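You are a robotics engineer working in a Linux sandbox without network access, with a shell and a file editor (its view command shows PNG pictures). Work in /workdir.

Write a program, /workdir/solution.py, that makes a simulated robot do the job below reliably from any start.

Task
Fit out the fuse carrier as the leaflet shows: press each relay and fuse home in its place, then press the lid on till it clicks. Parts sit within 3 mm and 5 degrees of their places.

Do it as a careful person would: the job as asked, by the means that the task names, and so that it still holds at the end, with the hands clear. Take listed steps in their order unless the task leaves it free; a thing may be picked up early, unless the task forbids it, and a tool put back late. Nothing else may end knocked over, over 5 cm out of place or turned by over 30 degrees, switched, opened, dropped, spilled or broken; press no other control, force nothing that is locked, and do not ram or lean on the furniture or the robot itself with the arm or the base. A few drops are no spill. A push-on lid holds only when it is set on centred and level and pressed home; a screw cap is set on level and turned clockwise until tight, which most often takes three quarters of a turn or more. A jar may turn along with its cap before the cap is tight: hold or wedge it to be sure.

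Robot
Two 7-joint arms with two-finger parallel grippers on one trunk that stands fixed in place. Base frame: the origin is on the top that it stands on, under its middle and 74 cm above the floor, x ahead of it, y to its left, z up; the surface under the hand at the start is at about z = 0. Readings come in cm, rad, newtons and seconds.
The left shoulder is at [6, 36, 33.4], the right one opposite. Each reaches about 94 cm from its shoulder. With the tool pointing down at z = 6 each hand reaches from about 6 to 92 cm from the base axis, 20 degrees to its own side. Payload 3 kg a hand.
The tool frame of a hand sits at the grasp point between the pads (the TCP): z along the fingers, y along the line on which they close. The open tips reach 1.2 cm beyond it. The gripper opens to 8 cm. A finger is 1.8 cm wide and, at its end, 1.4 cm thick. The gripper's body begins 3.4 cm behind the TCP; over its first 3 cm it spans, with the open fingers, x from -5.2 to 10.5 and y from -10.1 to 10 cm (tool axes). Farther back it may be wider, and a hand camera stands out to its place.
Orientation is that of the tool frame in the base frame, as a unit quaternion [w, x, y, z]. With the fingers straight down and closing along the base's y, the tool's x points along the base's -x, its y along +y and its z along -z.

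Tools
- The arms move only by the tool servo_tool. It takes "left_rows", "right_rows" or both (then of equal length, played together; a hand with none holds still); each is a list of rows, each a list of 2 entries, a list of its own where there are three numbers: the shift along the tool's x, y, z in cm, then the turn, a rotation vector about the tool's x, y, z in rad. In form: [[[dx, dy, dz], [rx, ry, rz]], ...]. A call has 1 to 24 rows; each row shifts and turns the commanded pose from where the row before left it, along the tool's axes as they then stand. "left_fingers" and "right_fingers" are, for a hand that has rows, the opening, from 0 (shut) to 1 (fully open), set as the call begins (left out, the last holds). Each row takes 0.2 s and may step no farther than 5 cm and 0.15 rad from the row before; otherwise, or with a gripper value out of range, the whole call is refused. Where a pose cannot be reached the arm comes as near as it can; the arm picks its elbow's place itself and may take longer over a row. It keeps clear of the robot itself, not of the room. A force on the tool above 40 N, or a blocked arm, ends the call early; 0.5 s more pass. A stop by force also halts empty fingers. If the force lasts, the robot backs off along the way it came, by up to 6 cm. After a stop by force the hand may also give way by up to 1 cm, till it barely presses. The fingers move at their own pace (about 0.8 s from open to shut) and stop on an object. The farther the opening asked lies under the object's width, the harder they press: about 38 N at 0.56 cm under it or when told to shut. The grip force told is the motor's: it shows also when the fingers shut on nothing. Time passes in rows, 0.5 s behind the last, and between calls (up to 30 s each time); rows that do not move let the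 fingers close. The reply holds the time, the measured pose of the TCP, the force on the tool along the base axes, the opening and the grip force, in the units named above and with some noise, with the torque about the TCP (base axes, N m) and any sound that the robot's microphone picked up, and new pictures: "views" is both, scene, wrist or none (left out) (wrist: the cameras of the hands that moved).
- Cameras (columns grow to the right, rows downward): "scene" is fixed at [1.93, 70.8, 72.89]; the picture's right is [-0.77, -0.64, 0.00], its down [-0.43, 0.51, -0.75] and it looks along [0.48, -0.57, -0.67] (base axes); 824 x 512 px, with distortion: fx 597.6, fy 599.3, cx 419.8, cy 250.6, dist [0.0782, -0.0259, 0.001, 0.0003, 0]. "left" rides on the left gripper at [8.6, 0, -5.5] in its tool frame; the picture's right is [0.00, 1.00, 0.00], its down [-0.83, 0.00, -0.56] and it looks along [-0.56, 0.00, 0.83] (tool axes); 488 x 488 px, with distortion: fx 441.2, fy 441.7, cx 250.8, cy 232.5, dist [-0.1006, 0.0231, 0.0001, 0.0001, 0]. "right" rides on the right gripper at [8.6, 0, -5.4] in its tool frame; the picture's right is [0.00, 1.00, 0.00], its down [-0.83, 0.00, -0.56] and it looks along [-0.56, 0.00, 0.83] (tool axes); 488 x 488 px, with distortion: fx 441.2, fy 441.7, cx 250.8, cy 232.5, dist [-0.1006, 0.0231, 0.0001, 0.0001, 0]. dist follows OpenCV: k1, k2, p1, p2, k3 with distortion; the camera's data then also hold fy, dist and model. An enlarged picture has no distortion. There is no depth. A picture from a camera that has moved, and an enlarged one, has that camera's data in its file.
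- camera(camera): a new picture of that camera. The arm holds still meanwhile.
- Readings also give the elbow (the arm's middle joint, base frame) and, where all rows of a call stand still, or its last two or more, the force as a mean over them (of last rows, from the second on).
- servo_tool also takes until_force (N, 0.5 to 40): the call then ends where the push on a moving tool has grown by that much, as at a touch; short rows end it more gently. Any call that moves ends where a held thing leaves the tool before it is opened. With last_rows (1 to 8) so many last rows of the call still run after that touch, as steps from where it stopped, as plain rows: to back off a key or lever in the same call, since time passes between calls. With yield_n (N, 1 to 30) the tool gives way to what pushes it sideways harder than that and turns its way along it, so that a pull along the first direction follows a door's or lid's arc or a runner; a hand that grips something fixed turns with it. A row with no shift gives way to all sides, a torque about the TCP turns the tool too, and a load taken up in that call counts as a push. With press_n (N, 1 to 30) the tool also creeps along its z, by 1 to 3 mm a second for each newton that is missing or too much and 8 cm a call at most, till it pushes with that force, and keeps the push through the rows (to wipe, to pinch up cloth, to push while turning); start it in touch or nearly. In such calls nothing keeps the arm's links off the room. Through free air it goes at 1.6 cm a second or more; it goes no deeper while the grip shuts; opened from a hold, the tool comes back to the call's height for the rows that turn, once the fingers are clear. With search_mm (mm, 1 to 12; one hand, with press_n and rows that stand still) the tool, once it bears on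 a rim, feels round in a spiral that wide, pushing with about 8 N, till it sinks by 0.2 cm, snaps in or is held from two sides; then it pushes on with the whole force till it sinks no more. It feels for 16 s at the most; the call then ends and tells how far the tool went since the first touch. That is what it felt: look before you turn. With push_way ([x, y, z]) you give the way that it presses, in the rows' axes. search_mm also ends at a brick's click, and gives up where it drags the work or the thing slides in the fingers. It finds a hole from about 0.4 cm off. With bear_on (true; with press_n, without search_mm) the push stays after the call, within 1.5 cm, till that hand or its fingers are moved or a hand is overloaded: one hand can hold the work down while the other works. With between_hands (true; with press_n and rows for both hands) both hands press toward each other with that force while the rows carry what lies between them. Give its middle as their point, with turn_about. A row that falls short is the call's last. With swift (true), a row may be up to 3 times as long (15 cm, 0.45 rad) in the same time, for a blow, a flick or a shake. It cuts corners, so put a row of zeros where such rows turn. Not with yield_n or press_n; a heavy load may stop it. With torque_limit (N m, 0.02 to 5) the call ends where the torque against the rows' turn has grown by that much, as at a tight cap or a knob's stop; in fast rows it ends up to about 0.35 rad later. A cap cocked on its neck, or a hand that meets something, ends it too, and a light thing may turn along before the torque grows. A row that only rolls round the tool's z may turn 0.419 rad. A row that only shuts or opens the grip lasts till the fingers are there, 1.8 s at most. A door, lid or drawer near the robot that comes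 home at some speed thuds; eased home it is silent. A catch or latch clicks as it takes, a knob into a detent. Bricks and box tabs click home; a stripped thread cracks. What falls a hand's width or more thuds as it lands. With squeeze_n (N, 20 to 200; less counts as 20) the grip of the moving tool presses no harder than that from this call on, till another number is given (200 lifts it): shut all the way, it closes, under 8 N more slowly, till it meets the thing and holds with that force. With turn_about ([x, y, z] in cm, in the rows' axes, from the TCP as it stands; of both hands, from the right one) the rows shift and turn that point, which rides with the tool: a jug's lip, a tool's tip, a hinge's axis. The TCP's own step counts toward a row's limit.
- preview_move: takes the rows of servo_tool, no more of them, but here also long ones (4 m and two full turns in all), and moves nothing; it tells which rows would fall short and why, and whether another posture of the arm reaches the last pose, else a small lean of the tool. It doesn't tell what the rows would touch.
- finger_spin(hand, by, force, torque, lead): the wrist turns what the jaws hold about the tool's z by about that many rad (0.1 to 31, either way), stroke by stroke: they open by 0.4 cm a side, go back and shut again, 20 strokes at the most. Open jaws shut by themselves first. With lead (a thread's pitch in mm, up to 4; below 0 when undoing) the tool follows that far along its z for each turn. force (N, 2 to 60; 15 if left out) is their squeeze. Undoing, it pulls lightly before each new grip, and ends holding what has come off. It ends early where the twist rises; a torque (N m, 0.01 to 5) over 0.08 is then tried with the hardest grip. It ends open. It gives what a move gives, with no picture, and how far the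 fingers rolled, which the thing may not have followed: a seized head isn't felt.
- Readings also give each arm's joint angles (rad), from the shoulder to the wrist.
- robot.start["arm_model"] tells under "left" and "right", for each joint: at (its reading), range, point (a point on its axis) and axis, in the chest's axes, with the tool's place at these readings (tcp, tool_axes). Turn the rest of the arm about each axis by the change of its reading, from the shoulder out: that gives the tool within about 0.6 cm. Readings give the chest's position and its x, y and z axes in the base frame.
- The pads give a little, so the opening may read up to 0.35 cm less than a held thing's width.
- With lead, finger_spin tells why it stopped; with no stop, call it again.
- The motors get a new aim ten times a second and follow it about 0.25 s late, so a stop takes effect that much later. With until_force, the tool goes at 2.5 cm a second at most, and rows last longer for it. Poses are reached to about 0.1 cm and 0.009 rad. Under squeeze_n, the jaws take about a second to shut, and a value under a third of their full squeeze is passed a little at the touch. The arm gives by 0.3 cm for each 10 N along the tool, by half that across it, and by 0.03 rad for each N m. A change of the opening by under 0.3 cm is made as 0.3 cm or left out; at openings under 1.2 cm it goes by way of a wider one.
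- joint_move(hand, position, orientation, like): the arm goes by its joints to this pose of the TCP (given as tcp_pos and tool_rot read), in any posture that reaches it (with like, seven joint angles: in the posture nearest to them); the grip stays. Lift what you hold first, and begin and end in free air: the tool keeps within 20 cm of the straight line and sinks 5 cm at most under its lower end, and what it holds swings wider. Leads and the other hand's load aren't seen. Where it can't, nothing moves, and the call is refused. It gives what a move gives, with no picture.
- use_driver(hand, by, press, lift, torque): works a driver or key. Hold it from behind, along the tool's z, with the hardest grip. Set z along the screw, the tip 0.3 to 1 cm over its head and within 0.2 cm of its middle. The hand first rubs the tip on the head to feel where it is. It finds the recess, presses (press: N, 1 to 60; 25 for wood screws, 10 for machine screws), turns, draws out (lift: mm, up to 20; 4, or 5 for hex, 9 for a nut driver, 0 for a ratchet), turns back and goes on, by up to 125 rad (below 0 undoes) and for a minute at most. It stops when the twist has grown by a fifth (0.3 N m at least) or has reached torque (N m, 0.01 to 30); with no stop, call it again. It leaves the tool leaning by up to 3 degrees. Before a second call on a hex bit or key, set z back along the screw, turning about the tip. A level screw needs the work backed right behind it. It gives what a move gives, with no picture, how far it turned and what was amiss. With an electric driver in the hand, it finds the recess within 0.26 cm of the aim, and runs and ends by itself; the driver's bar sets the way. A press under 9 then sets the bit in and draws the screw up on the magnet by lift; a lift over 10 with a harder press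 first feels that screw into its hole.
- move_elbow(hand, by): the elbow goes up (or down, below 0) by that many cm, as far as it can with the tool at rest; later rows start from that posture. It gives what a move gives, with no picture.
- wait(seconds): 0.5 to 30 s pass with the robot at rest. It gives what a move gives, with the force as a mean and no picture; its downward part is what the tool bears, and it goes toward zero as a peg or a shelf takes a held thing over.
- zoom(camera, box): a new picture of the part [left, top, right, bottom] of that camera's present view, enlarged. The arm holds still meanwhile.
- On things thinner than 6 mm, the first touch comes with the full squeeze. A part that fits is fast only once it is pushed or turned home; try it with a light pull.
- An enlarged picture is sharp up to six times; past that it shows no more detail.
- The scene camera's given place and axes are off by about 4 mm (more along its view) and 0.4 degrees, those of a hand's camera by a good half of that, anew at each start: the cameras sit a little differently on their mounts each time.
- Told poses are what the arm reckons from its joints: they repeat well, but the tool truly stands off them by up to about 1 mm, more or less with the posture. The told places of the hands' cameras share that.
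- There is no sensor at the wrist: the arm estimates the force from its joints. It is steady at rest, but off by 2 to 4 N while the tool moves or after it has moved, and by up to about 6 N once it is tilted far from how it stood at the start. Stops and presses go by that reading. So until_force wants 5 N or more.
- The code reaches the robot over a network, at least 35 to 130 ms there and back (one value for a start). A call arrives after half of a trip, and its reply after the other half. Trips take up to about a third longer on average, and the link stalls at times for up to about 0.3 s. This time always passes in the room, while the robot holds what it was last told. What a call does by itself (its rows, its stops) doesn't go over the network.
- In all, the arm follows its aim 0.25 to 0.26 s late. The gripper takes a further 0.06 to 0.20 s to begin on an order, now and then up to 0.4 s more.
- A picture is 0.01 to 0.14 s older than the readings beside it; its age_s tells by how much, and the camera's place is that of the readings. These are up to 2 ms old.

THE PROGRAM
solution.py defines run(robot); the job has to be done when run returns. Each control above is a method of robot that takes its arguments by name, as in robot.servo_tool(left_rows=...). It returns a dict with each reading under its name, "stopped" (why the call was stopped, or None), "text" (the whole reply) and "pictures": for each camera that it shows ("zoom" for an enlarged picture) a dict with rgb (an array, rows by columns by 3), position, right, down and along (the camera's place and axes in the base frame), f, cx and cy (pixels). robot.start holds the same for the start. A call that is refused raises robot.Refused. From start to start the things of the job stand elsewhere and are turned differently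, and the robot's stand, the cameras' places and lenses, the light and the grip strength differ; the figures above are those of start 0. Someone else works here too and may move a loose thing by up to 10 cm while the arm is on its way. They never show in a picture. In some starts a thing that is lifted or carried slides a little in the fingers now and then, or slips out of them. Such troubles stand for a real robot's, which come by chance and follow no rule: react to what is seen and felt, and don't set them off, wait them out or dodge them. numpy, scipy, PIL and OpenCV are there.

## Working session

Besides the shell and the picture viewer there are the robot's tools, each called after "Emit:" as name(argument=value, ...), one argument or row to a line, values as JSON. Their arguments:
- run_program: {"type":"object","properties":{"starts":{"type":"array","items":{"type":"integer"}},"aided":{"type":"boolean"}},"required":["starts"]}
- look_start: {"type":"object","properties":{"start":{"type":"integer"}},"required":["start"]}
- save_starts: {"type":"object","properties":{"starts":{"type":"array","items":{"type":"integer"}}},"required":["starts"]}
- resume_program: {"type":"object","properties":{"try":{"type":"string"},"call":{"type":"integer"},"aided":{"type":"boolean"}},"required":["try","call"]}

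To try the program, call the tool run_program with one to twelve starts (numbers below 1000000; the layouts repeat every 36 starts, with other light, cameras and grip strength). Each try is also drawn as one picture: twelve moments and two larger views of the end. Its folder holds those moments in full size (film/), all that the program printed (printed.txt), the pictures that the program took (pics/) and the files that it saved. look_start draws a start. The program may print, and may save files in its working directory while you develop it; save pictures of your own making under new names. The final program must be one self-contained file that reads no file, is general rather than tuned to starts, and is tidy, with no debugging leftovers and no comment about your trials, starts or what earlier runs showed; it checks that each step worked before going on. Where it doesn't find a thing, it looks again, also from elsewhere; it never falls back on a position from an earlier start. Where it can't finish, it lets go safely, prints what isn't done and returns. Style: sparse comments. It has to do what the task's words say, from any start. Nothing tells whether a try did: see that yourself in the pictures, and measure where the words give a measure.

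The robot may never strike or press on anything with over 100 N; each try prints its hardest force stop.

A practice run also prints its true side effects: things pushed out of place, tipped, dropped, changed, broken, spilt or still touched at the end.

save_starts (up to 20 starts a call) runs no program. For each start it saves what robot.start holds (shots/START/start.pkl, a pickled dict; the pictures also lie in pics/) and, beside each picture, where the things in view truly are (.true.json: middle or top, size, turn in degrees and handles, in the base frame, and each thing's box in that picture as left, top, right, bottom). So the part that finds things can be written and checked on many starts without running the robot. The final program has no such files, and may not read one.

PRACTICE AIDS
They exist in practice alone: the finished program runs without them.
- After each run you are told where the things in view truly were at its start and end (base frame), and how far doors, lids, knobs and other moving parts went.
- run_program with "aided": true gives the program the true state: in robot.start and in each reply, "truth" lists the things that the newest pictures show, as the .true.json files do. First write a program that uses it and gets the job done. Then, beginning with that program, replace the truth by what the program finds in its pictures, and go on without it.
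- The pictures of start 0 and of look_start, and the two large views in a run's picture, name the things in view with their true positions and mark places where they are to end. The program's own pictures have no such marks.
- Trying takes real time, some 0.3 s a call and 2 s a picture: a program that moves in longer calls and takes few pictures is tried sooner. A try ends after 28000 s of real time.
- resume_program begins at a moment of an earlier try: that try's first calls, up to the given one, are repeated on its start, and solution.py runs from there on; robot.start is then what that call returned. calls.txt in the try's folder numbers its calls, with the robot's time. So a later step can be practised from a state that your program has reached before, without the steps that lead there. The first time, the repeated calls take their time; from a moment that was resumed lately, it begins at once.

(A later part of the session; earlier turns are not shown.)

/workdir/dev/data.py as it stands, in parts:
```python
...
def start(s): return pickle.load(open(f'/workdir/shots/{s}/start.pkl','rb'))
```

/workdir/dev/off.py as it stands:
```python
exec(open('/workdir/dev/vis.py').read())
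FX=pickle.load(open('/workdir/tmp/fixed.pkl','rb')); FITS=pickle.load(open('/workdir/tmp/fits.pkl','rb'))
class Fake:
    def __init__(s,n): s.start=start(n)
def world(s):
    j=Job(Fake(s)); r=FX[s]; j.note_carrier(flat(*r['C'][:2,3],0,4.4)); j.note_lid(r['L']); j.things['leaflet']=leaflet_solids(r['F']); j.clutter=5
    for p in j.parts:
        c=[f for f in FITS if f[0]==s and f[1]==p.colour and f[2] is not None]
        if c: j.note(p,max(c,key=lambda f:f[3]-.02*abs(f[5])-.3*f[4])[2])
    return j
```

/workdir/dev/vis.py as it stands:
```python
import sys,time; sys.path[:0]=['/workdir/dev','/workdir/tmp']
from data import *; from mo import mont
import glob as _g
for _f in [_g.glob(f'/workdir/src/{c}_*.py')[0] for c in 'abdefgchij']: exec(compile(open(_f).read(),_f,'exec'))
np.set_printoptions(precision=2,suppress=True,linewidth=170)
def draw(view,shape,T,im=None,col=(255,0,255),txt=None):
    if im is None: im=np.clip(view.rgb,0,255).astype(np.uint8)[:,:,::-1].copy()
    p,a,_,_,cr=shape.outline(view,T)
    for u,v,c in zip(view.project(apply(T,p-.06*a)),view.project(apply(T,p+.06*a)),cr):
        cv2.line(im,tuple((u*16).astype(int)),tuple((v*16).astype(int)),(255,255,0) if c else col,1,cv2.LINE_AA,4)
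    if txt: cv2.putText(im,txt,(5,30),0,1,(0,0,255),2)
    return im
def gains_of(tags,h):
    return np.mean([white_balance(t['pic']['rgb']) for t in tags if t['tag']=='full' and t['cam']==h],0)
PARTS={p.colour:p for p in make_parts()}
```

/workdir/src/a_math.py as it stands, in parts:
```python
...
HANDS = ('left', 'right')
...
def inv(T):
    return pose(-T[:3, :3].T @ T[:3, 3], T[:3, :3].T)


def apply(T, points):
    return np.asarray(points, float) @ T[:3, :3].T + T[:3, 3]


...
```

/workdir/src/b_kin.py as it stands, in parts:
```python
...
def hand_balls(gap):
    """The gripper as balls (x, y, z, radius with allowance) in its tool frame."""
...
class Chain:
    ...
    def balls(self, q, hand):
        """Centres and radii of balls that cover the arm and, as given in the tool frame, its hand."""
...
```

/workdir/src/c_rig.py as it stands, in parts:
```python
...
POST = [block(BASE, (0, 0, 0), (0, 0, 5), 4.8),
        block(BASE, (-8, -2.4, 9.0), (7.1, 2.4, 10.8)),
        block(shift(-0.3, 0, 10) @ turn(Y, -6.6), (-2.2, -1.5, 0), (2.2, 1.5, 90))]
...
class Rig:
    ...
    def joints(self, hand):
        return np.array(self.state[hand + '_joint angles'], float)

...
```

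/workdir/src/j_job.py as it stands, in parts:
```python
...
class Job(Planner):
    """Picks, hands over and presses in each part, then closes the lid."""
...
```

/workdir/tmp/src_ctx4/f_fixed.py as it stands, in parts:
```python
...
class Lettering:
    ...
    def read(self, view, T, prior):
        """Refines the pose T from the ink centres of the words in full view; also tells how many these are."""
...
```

View /workdir/tmp/m.png

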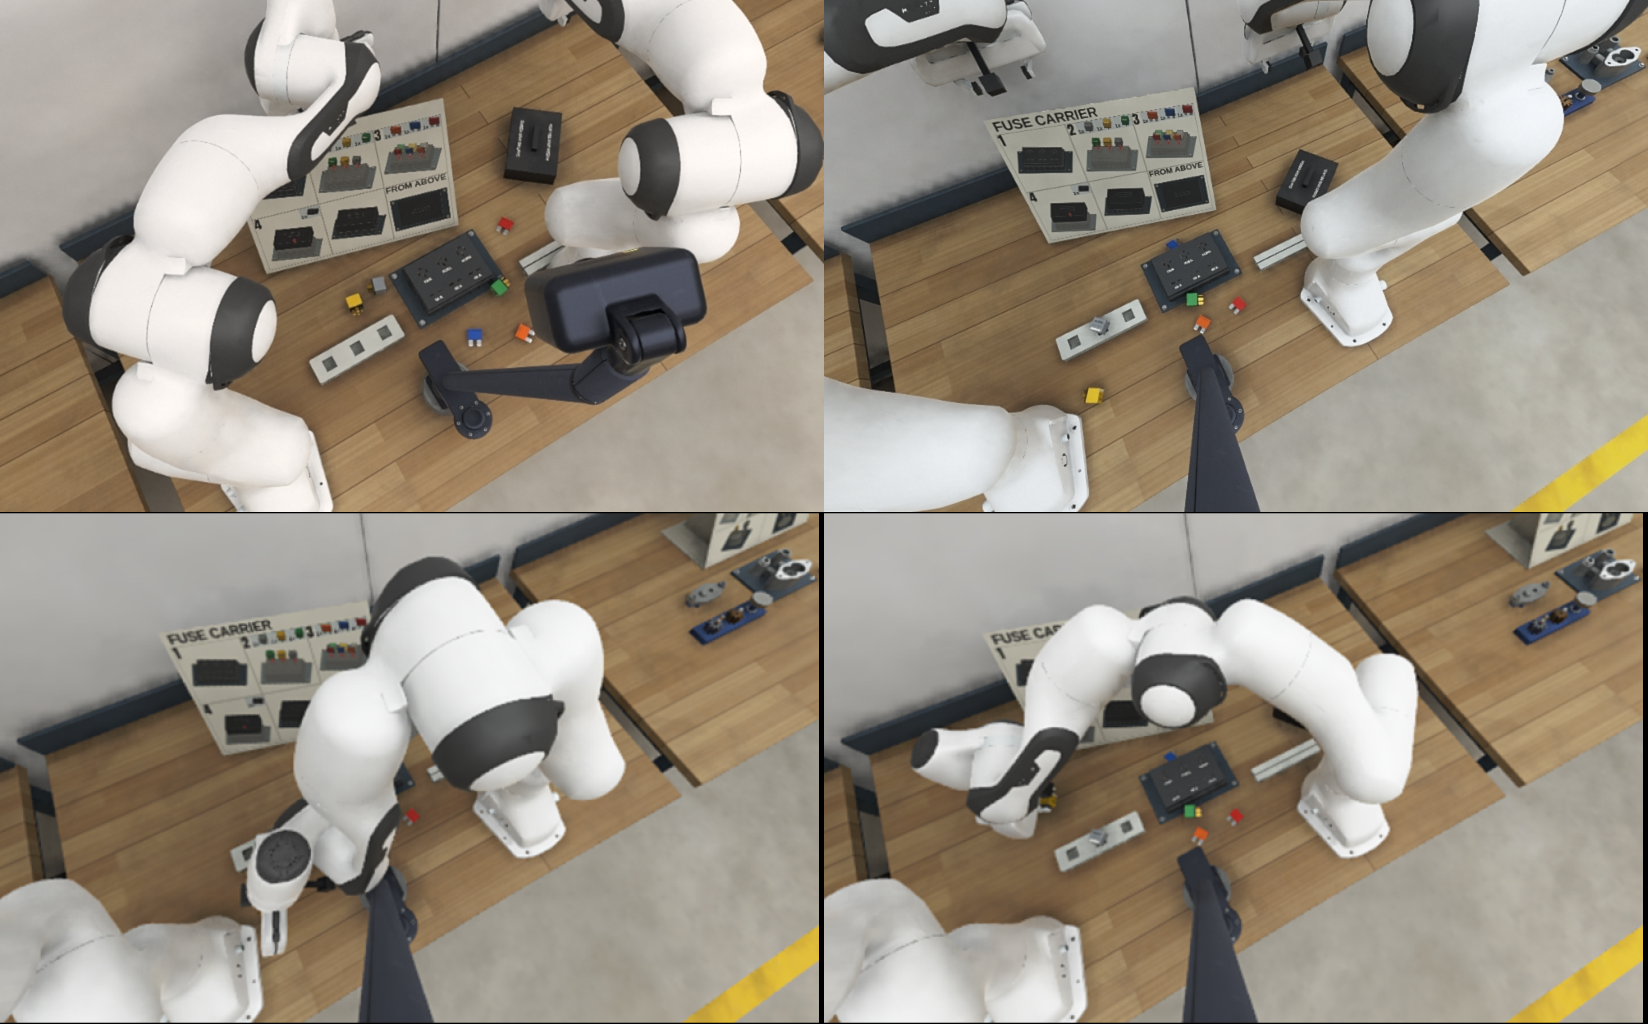

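```bash
cd /workdir; cat > tmp/w3.py <<'X'
exec(open('/workdir/dev/off.py').read())
def proj(pic,P):
    P=np.atleast_2d(P)-pic['position']; L=np.c_[P@pic['right'],P@pic['down'],P@pic['along']]
    K=np.array([[pic['f'],0,pic['cx']],[0,pic['fy'],pic['cy']],[0,0,1]])
    return cv2.projectPoints(L,np.zeros(3),np.zeros(3),K,np.array(pic['dist']))[0].reshape(-1,2),L[:,2]
ims=[]
for s in map(int,sys.argv[1:]):
    j=Job(Fake(s)); pic=start(s)['pictures']['scene']; im=cv2.resize(pic['rgb'][:,:,::-1],None,fx=1,fy=1).copy()
    for h in HANDS:
        c,r=j.chain[h].balls(j.joints(h),hand_balls(8)[-4:]); uv,z=proj(pic,c[0])
        for i,(p,d,rr) in enumerate(zip(uv,z,r)):
            if d>10 and abs(p).max()<3000: cv2.circle(im,tuple(p.astype(int)),int(pic['f']*rr/d),(0,0,255) if i in (5,7,9) else (255,0,0) if i in (6,8,10) else (0,180,0),1,cv2.LINE_AA)
    for T,half,_ in POST[1:]:
        C=np.array(list(itertools.product((-1,1),repeat=3)))
        for a in C:
            for b in C:
                if abs(a-b).sum()==2:
                    uv,z=proj(pic,apply(inv(T),np.linspace(a*half,b*half,30))); uv=uv[(z>10)&(abs(uv).max(1)<1500)]
                    cv2.polylines(im,[uv.astype(np.int32)],False,(0,255,255),1)
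    ims.append(im)
cv2.imwrite('tmp/m.png',np.vstack([np.hstack(ims[i:i+2]) for i in range(0,len(ims),2)]))
X
python tmp/w3.py 7 19 4 10 28 1
```

```text
(no output)
```

View /workdir/tmp/m.png

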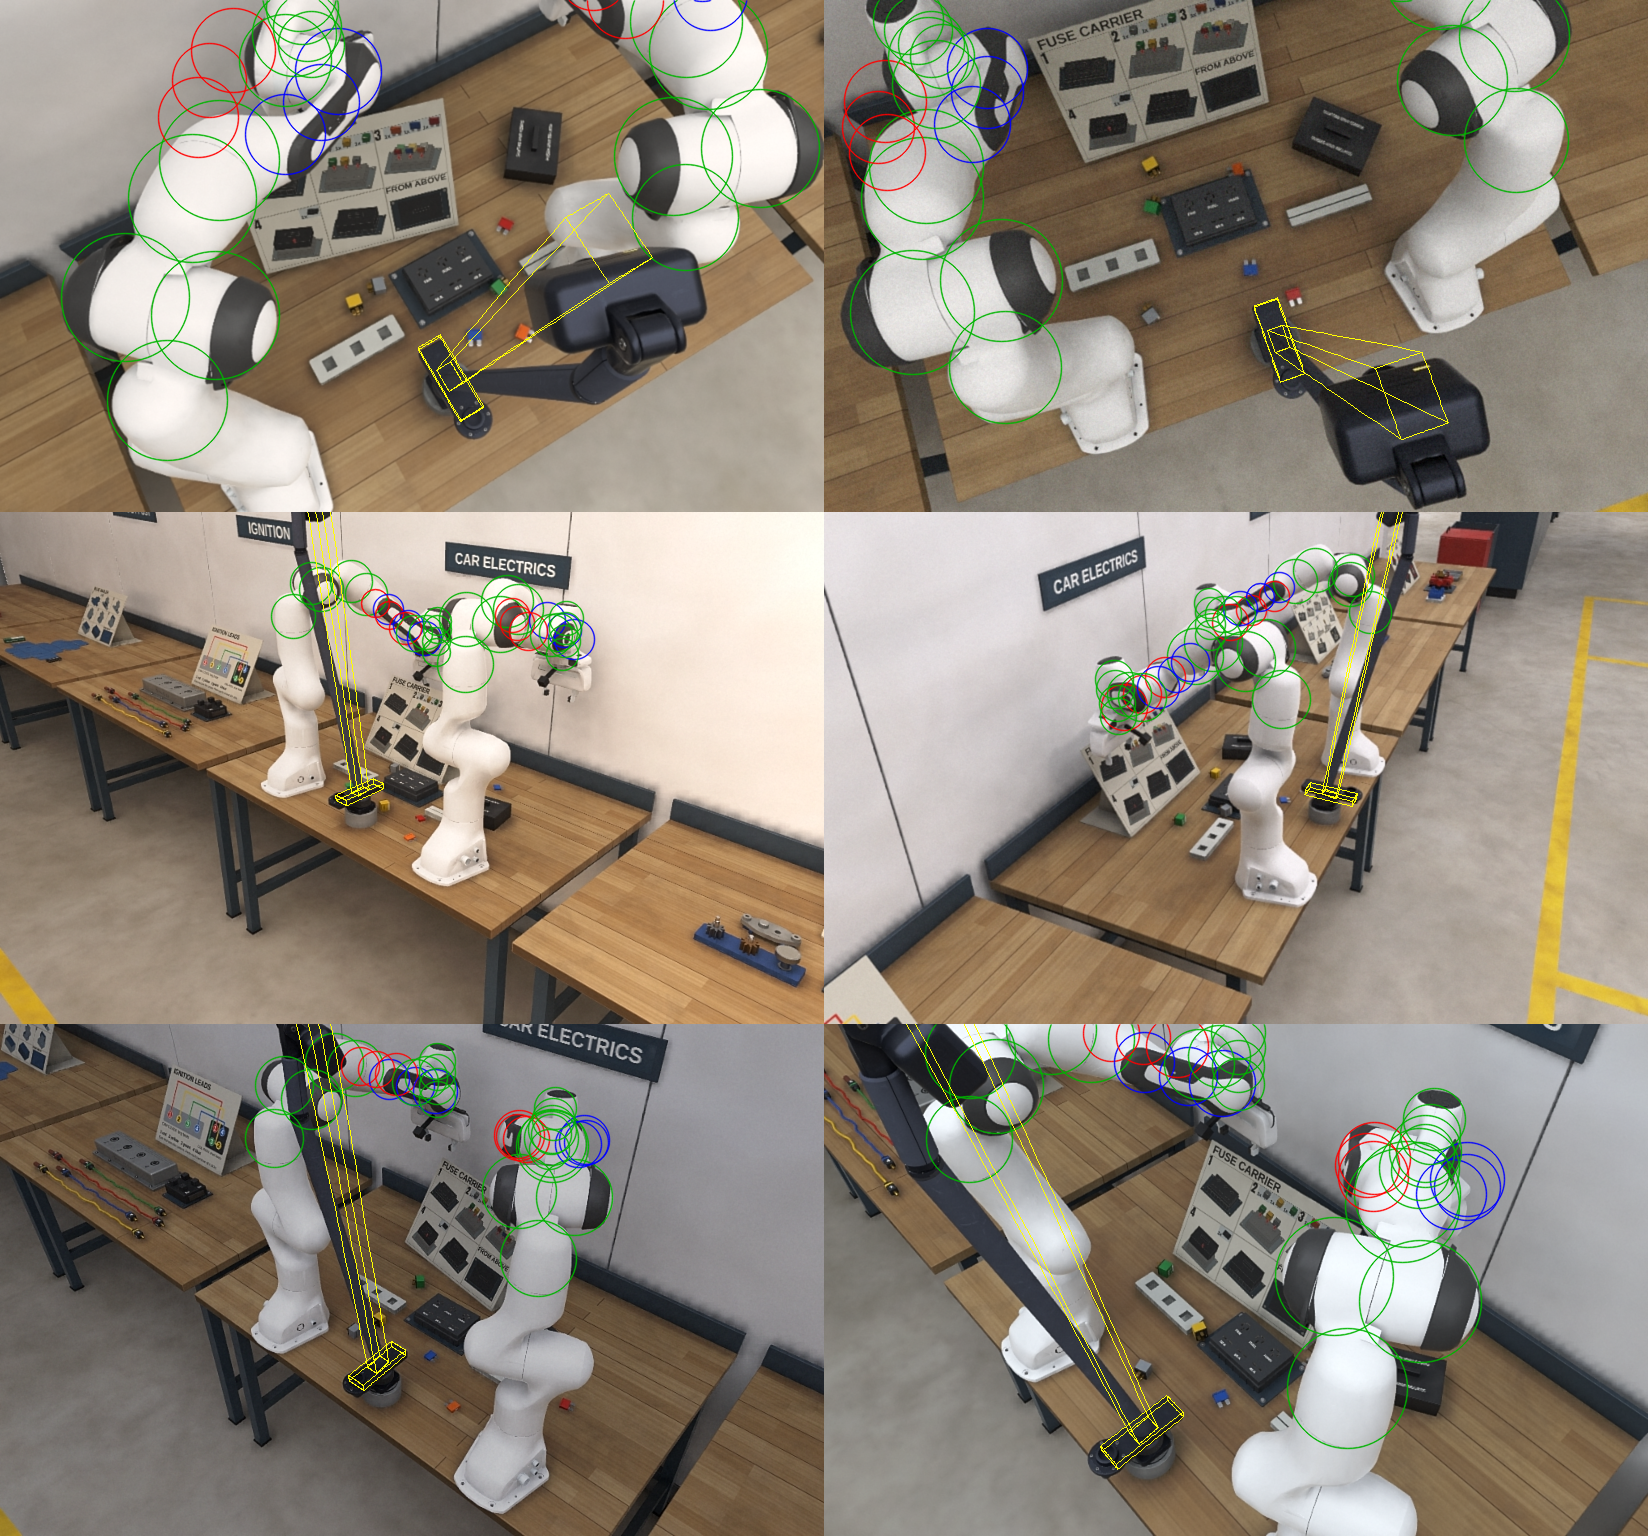

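```bash
cd /workdir && wc -l src/* && cat mk.sh res.sh lg.sh
```

```text
    92 src/a_math.py
   149 src/b_kin.py
   285 src/c_rig.py
   268 src/d_vision.py
   205 src/e_parts.py
   129 src/f_fixed.py
    56 src/g_grips.py
   175 src/h_scout.py
   250 src/i_plan.py
   476 src/j_job.py
  2085 total
#!/bin/sh
# ./mk.sh        debug build;  ./mk.sh final;  ./mk.sh tN  (debug build + dev/tN.py)
cd /workdir
F="src/a_*.py src/b_*.py src/d_*.py src/e_*.py src/f_*.py src/g_*.py src/c_*.py src/h_*.py src/i_*.py src/j_*.py"
if [ "$1" = final ]; then cat $F | grep -v '#DBG$' > solution.py
elif [ -n "$1" ]; then cat $F dev/dbg.py dev/$1.py > solution.py
else cat $F dev/dbg.py > solution.py; fi
python -m py_compile solution.py && wc -l solution.py
#!/bin/sh
# ./res.sh RUN CALL [tN]: build that resumes from snapshot; dev/tN.py may define go(job)
cd /workdir
python - "$@" <<'X'
import sys,glob,base64,zlib
f=glob.glob(f'runs/{int(sys.argv[1]):03d}_*/s{int(sys.argv[2]):04d}.pkl'); f=[x for x in f if len(sys.argv)<5 or sys.argv[4] in x]; print(f); assert len(f)==1
b=base64.b64encode(zlib.compress(open(f[0],'rb').read())).decode()
open('dev/_res.py','w').write(f"BLOB={b!r}\nimport base64,zlib\ndef go(job):\n    try: job.close()\n    except (Setback, DeadEnd) as e: print('Giving up',e)\n    job.finish()\n"+(open(f'dev/{sys.argv[3]}.py').read() if len(sys.argv)>3 and sys.argv[3]!='-' else '')+"\ndef run(robot):\n    go(restore(robot,pickle.loads(zlib.decompress(base64.b64decode(BLOB)))))\n")
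X
./mk.sh _res
#!/bin/sh
# ./lg.sh RUNDIRPREFIX : condensed log
for d in runs/$1; do echo "#### $d"; f=$d/log.txt; [ -f $f ] || f=$d/printed.txt; grep -v '^  \[' $f | grep -v '^== find\|^   plan_meet\|again2' | sed 's/np.float64//g; s/array//g' | cut -c1-${2:-150}; done
```

```bash
cd /workdir && cat src/a_math.py src/b_kin.py
```

```text
"""Fits out the fuse carrier: three relays, three fuses, then the lid. Lengths are in cm."""
import collections
import heapq
import itertools

import cv2
import numpy as np
from scipy.optimize import least_squares
from scipy.sparse.csgraph import dijkstra
from scipy.spatial.transform import Rotation

X, Y, Z = np.eye(3)
BASE = np.eye(4)
HANDS = ('left', 'right')
OTHER = {'left': 'right', 'right': 'left'}
SIDE = {'left': 1.0, 'right': -1.0}


class Setback(Exception):
    """A step did not work out and may be tried again."""


class DeadEnd(Exception):
    """The job cannot be finished."""


# ---------------------------------------------------------------- poses

def unit(v):
    v = np.asarray(v, float)
    return v / np.linalg.norm(v, axis=-1, keepdims=True)


def largest(v):
    """The largest of the three coordinates; faster than a reduction."""
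    return np.maximum(np.maximum(v[..., 0], v[..., 1]), v[..., 2])


def pose(p=(0, 0, 0), R=np.eye(3)):
    T = np.eye(4)
    T[:3, :3], T[:3, 3] = R, p
    return T


def shift(x=0.0, y=0.0, z=0.0):
    return pose((x, y, z))


def turn(axis, degrees):
    return pose(R=Rotation.from_rotvec(np.radians(degrees) * np.asarray(axis, float)).as_matrix())


def inv(T):
    return pose(-T[:3, :3].T @ T[:3, 3], T[:3, :3].T)


def apply(T, points):
    return np.asarray(points, float) @ T[:3, :3].T + T[:3, 3]


def moved(poses, points):
    """The points as each of the poses places them."""
    return np.asarray(points, float) @ poses[:, :3, :3].swapaxes(1, 2) + poses[:, None, :3, 3]


def rotvec(T):
    return Rotation.from_matrix(T[..., :3, :3]).as_rotvec()


def nudged(T, d):
    """T shifted by d[:3] and turned by d[3:] along its own axes."""
    return T @ pose(d[:3], cv2.Rodrigues(np.asarray(d[3:6], float))[0])


def gap_between(A, B):
    """Distance in cm and angle in degrees between two poses."""
    D = inv(A) @ B
    return np.linalg.norm(D[:3, 3]), np.degrees(np.linalg.norm(rotvec(D)))


def heading(v):
    return np.degrees(np.arctan2(v[1], v[0]))


def flat(x, y, yaw=0.0, z=0.0):
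    return shift(x, y, z) @ turn(Z, yaw)


def hand_down(p, yaw=0.0, pitch=0.0):
    """Fingers down; at yaw 0 the camera is on the robot's side, and a positive pitch raises it."""
    return pose(p) @ turn(Z, yaw) @ turn(Y, 180 + pitch)


# ---------------------------------------------------------------- arm kinematics

UPPER_ARM = np.array([8.25, 0, 31.6])
FOREARM = np.array([-8.25, 0, 38.4])
WRIST_TO_TCP = np.array([-8.8, 0, 20.7])
TIP = 1.21


def about(axis, angles):
    """Rotation matrices about the y or the z axis."""
    R = np.zeros(np.shape(angles) + (3, 3))
    i, j, k = (2, 0, 1) if axis == 'y' else (0, 1, 2)
    R[..., i, i] = R[..., j, j] = np.cos(angles)
    R[..., j, i] = np.sin(angles)
    R[..., i, j] = -R[..., j, i]
    R[..., k, k] = 1
    return R


def hand_balls(gap):
    """The gripper as balls (x, y, z, radius with allowance) in its tool frame."""
    finger = [(0, 1.21), (0.7, 1.21), (1.4, 1.21), (1.4, 0.5), (0, 0.4), (1.4, -0.3), (1.9, -1.3), (2.4, -2.3)]
    balls = [(x, s * (gap / 2 + y), z, 0.0) for s in (-1, 1) for y, z in finger for x in (-0.9, -0.3, 0.3, 0.9)]
    balls += [(x, y, -4.2, 1.1) for x in (-1.3, 1.3) for y in np.linspace(-9.3, 9.3, 13)]
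    balls += [(0, y, z, 2.7) for y in np.linspace(-7.9, 7.9, 7) for z in (-6.2, -8.4)]
    balls += [(-4.4, y, z, 1.3) for y in (-0.6, 0.6) for z in (-5.4, -7.4)]
    balls += [(8.7, y, -5.4, 2.1) for y in (-0.4, 0.4)] + [(6.2, 0, -7.5, 1.3), (4.2, 0, -9, 1.3)]
    balls += [(0, y, -11.5, 2.7) for y in (-6.5, 6.5)] + [(0, 0, z, 5.2) for z in (-13, -17, -21, -24)]
    return np.array(balls, float)


class Chain:
    """Closed-form kinematics of one arm, for many postures at once."""

    def __init__(self, start, hand):
        model = start['arm_model'][hand]
        self.shoulder = np.add(model['point'][0], start['chest position'])
        self.low, self.high = np.array(model['range'], float).T
        self.sign = np.where(np.arange(7) % 2, 1.0, np.sign(model['axis'][0][2]))

    def links(self, q):
        """The rotation of each link, the elbow, the wrist and the tool pose."""
        angles = np.asarray(q, float).reshape(-1, 7) * self.sign
        R = list(itertools.accumulate((about('zy'[i % 2], angles[:, i]) for i in range(7)), np.matmul))
        elbow = self.shoulder + R[2] @ UPPER_ARM
        wrist = elbow + R[3] @ FOREARM
        T = np.tile(np.eye(4), (len(angles), 1, 1))
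        T[:, :3, :3], T[:, :3, 3] = R[6], wrist + R[5] @ WRIST_TO_TCP
        return R, elbow, wrist, T

    def tool(self, q):
        return self.links(q)[3]

    def balls(self, q, hand):
        """Centres and radii of balls that cover the arm and, as given in the tool frame, its hand."""
        R, elbow, wrist, T = self.links(q)
        sets = [(R[2], self.shoulder[None], [(0, 0, 23, 7), (8.25, 5, 31.6, 7), (8.25, -5, 31.6, 7)]),
                (R[4], wrist, [(0, 0, -30, 7), (0, 0, -23, 7), (0, 5.5, -16, 5), (0, -5.5, -16, 5),
                               (0, 7.5, -8, 5), (0, -7.5, -8, 5), (0, 7.5, 0, 6), (0, -7.5, 0, 6)]),
                (R[5], wrist, [(0, 0, 0, 6.5), (-4.4, 0, 0, 6)]),
                (R[6], T[:, :3, 3], hand)]
        centres = [np.asarray(b)[:, :3] @ turned.swapaxes(1, 2) + origin[:, None] for turned, origin, b in sets]
        return np.concatenate(centres, 1), np.concatenate([np.asarray(b)[:, 3] for _, _, b in sets])

    def strain(self, q):
        """Small for postures that are far from the joints' ends and keep the elbow up."""
        u = (2 * q - self.low - self.high) / (self.high - self.low)
        return (u ** 8 * [1, 1, 1, 0.7, 1.5, 1, 1]).sum(-1) + q ** 2 @ [0.03, 0, 0.2, 0, 0.12, 0, 0]

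    def postures(self, T, spare=0.07):
        """All postures that reach the tool pose T, on a fine grid of the last joint."""
        q7 = np.arange(self.low[6] + spare, self.high[6] - spare, 0.02) * self.sign[6]
        R6 = T[:3, :3] @ about('z', -q7)
        v6 = np.einsum('nji,nj->ni', R6, self.shoulder - T[:3, 3] + R6 @ WRIST_TO_TCP)
        a, b = np.linalg.norm(UPPER_ARM), np.linalg.norm(FOREARM)
        found = []
        with np.errstate(invalid='ignore'):
            q4 = (np.arccos(((v6 ** 2).sum(1) - a * a - b * b) / (2 * a * b))
                  + np.arcsin(UPPER_ARM[0] / a) - np.arcsin(FOREARM[0] / b))
            v4 = -(about('y', -q4) @ UPPER_ARM + FOREARM)
            swing = np.arccos(v4[:, 2] / np.hypot(v6[:, 0], v6[:, 2]))
            for q6 in (side * swing - np.arctan2(v6[:, 0], v6[:, 2]) for side in (1, -1)):
                u = np.einsum('nij,nj->ni', about('y', q6), v6) * np.sign(v4[:, :1])
                q5 = -np.arctan2(u[:, 1], u[:, 0])
                R3 = R6 @ about('y', -q6) @ about('z', -q5) @ about('y', -q4)
                for s in (1, -1):
                    q1 = np.arctan2(s * R3[:, 1, 2], s * R3[:, 0, 2])
                    q3 = np.arctan2(s * R3[:, 2, 1], -s * R3[:, 2, 0])
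                    found.append(np.c_[q1, s * np.arccos(R3[:, 2, 2]), q3, q4, q5, q6, q7])
            q = (np.concatenate(found) * self.sign - self.low) % (2 * np.pi) + self.low
            return q[((q > self.low + spare) & (q < self.high - spare)).all(1)]

    def follow(self, poses, q):
        """Postures that lead on from q through the poses, or None where the arm would have to flip."""
        track = []
        for T in poses:
            options = self.postures(T, 0.05)
            if not len(options):
                return None
            jump = np.abs(options - q) @ [0.4, 1, 0.4, 1, 0.7, 1, 0.7]
            best = np.argmin(jump + 0.3 * self.strain(options))
            if jump[best] > 1.0:
                return None
            q = options[best]
            track.append(q)
        return np.array(track)


# ---------------------------------------------------------------- obstacles

def block(T, low, high, radius=0.0):
    """A box between two corners in the frame T, grown by a radius."""
    low, high = np.asarray(low, float), np.asarray(high, float)
    return inv(T @ pose((low + high) / 2)), np.abs(high - low) / 2, radius


def hand_solids(T, gap):
    """The gripper as boxes: finger ends, finger stems, body, the box on its back, camera, stalk and wrist."""
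    half = gap / 2
    return ([block(T, (-0.9, s * half, -0.55), (0.9, s * (half + 1.4), 1.21)) for s in (-1, 1)]
            + [block(T, (-1.05, s * (half + 0.75), -3.4), (1.05, s * (half + 2.4), -0.55)) for s in (-1, 1)]
            + [block(T, (-1.6, -9.3, -12), (1.6, 9.3, -4.3), 0.9), block(T, (-5.2, -1.4, -8.2), (0, 1.4, -4.6)),
               block(T, (7.2, -1.7, -7.0), (10.2, 1.7, -3.7), 0.3), block(T, (0, -0.8, -9.8), (7.5, 0.8, -6.3)),
               block(T, (0, 0, -24), (0, 0, -13), 5.2)])


def distance(points, solid):
    T, half, radius = solid
    d = np.abs(apply(T, points)) - half
    return np.sqrt(np.maximum(d, 0) ** 2 @ np.ones(3)) + np.minimum(largest(d), 0) - radius


def clearance(centres, radii, solids):
    """The least gap between each set of balls and the solids; gaps over 5 cm count as 5."""
    gaps = np.full(len(centres), 5.0)
    middle = centres.mean(0)
    reach = np.linalg.norm(centres - middle, axis=2).max(0) + radii + 5
    for solid in solids:
        near = distance(middle, solid) < reach
        if near.any():
            gaps = np.minimum(gaps, (distance(centres[:, near], solid) - radii[near]).min(1))
    return gaps


def hand_clearance(poses, balls, solids):
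    poses = np.asarray(poses)
    return clearance(moved(poses.reshape(-1, 4, 4), balls[:, :3]), balls[:, 3], solids).reshape(poses.shape[:-2])
```

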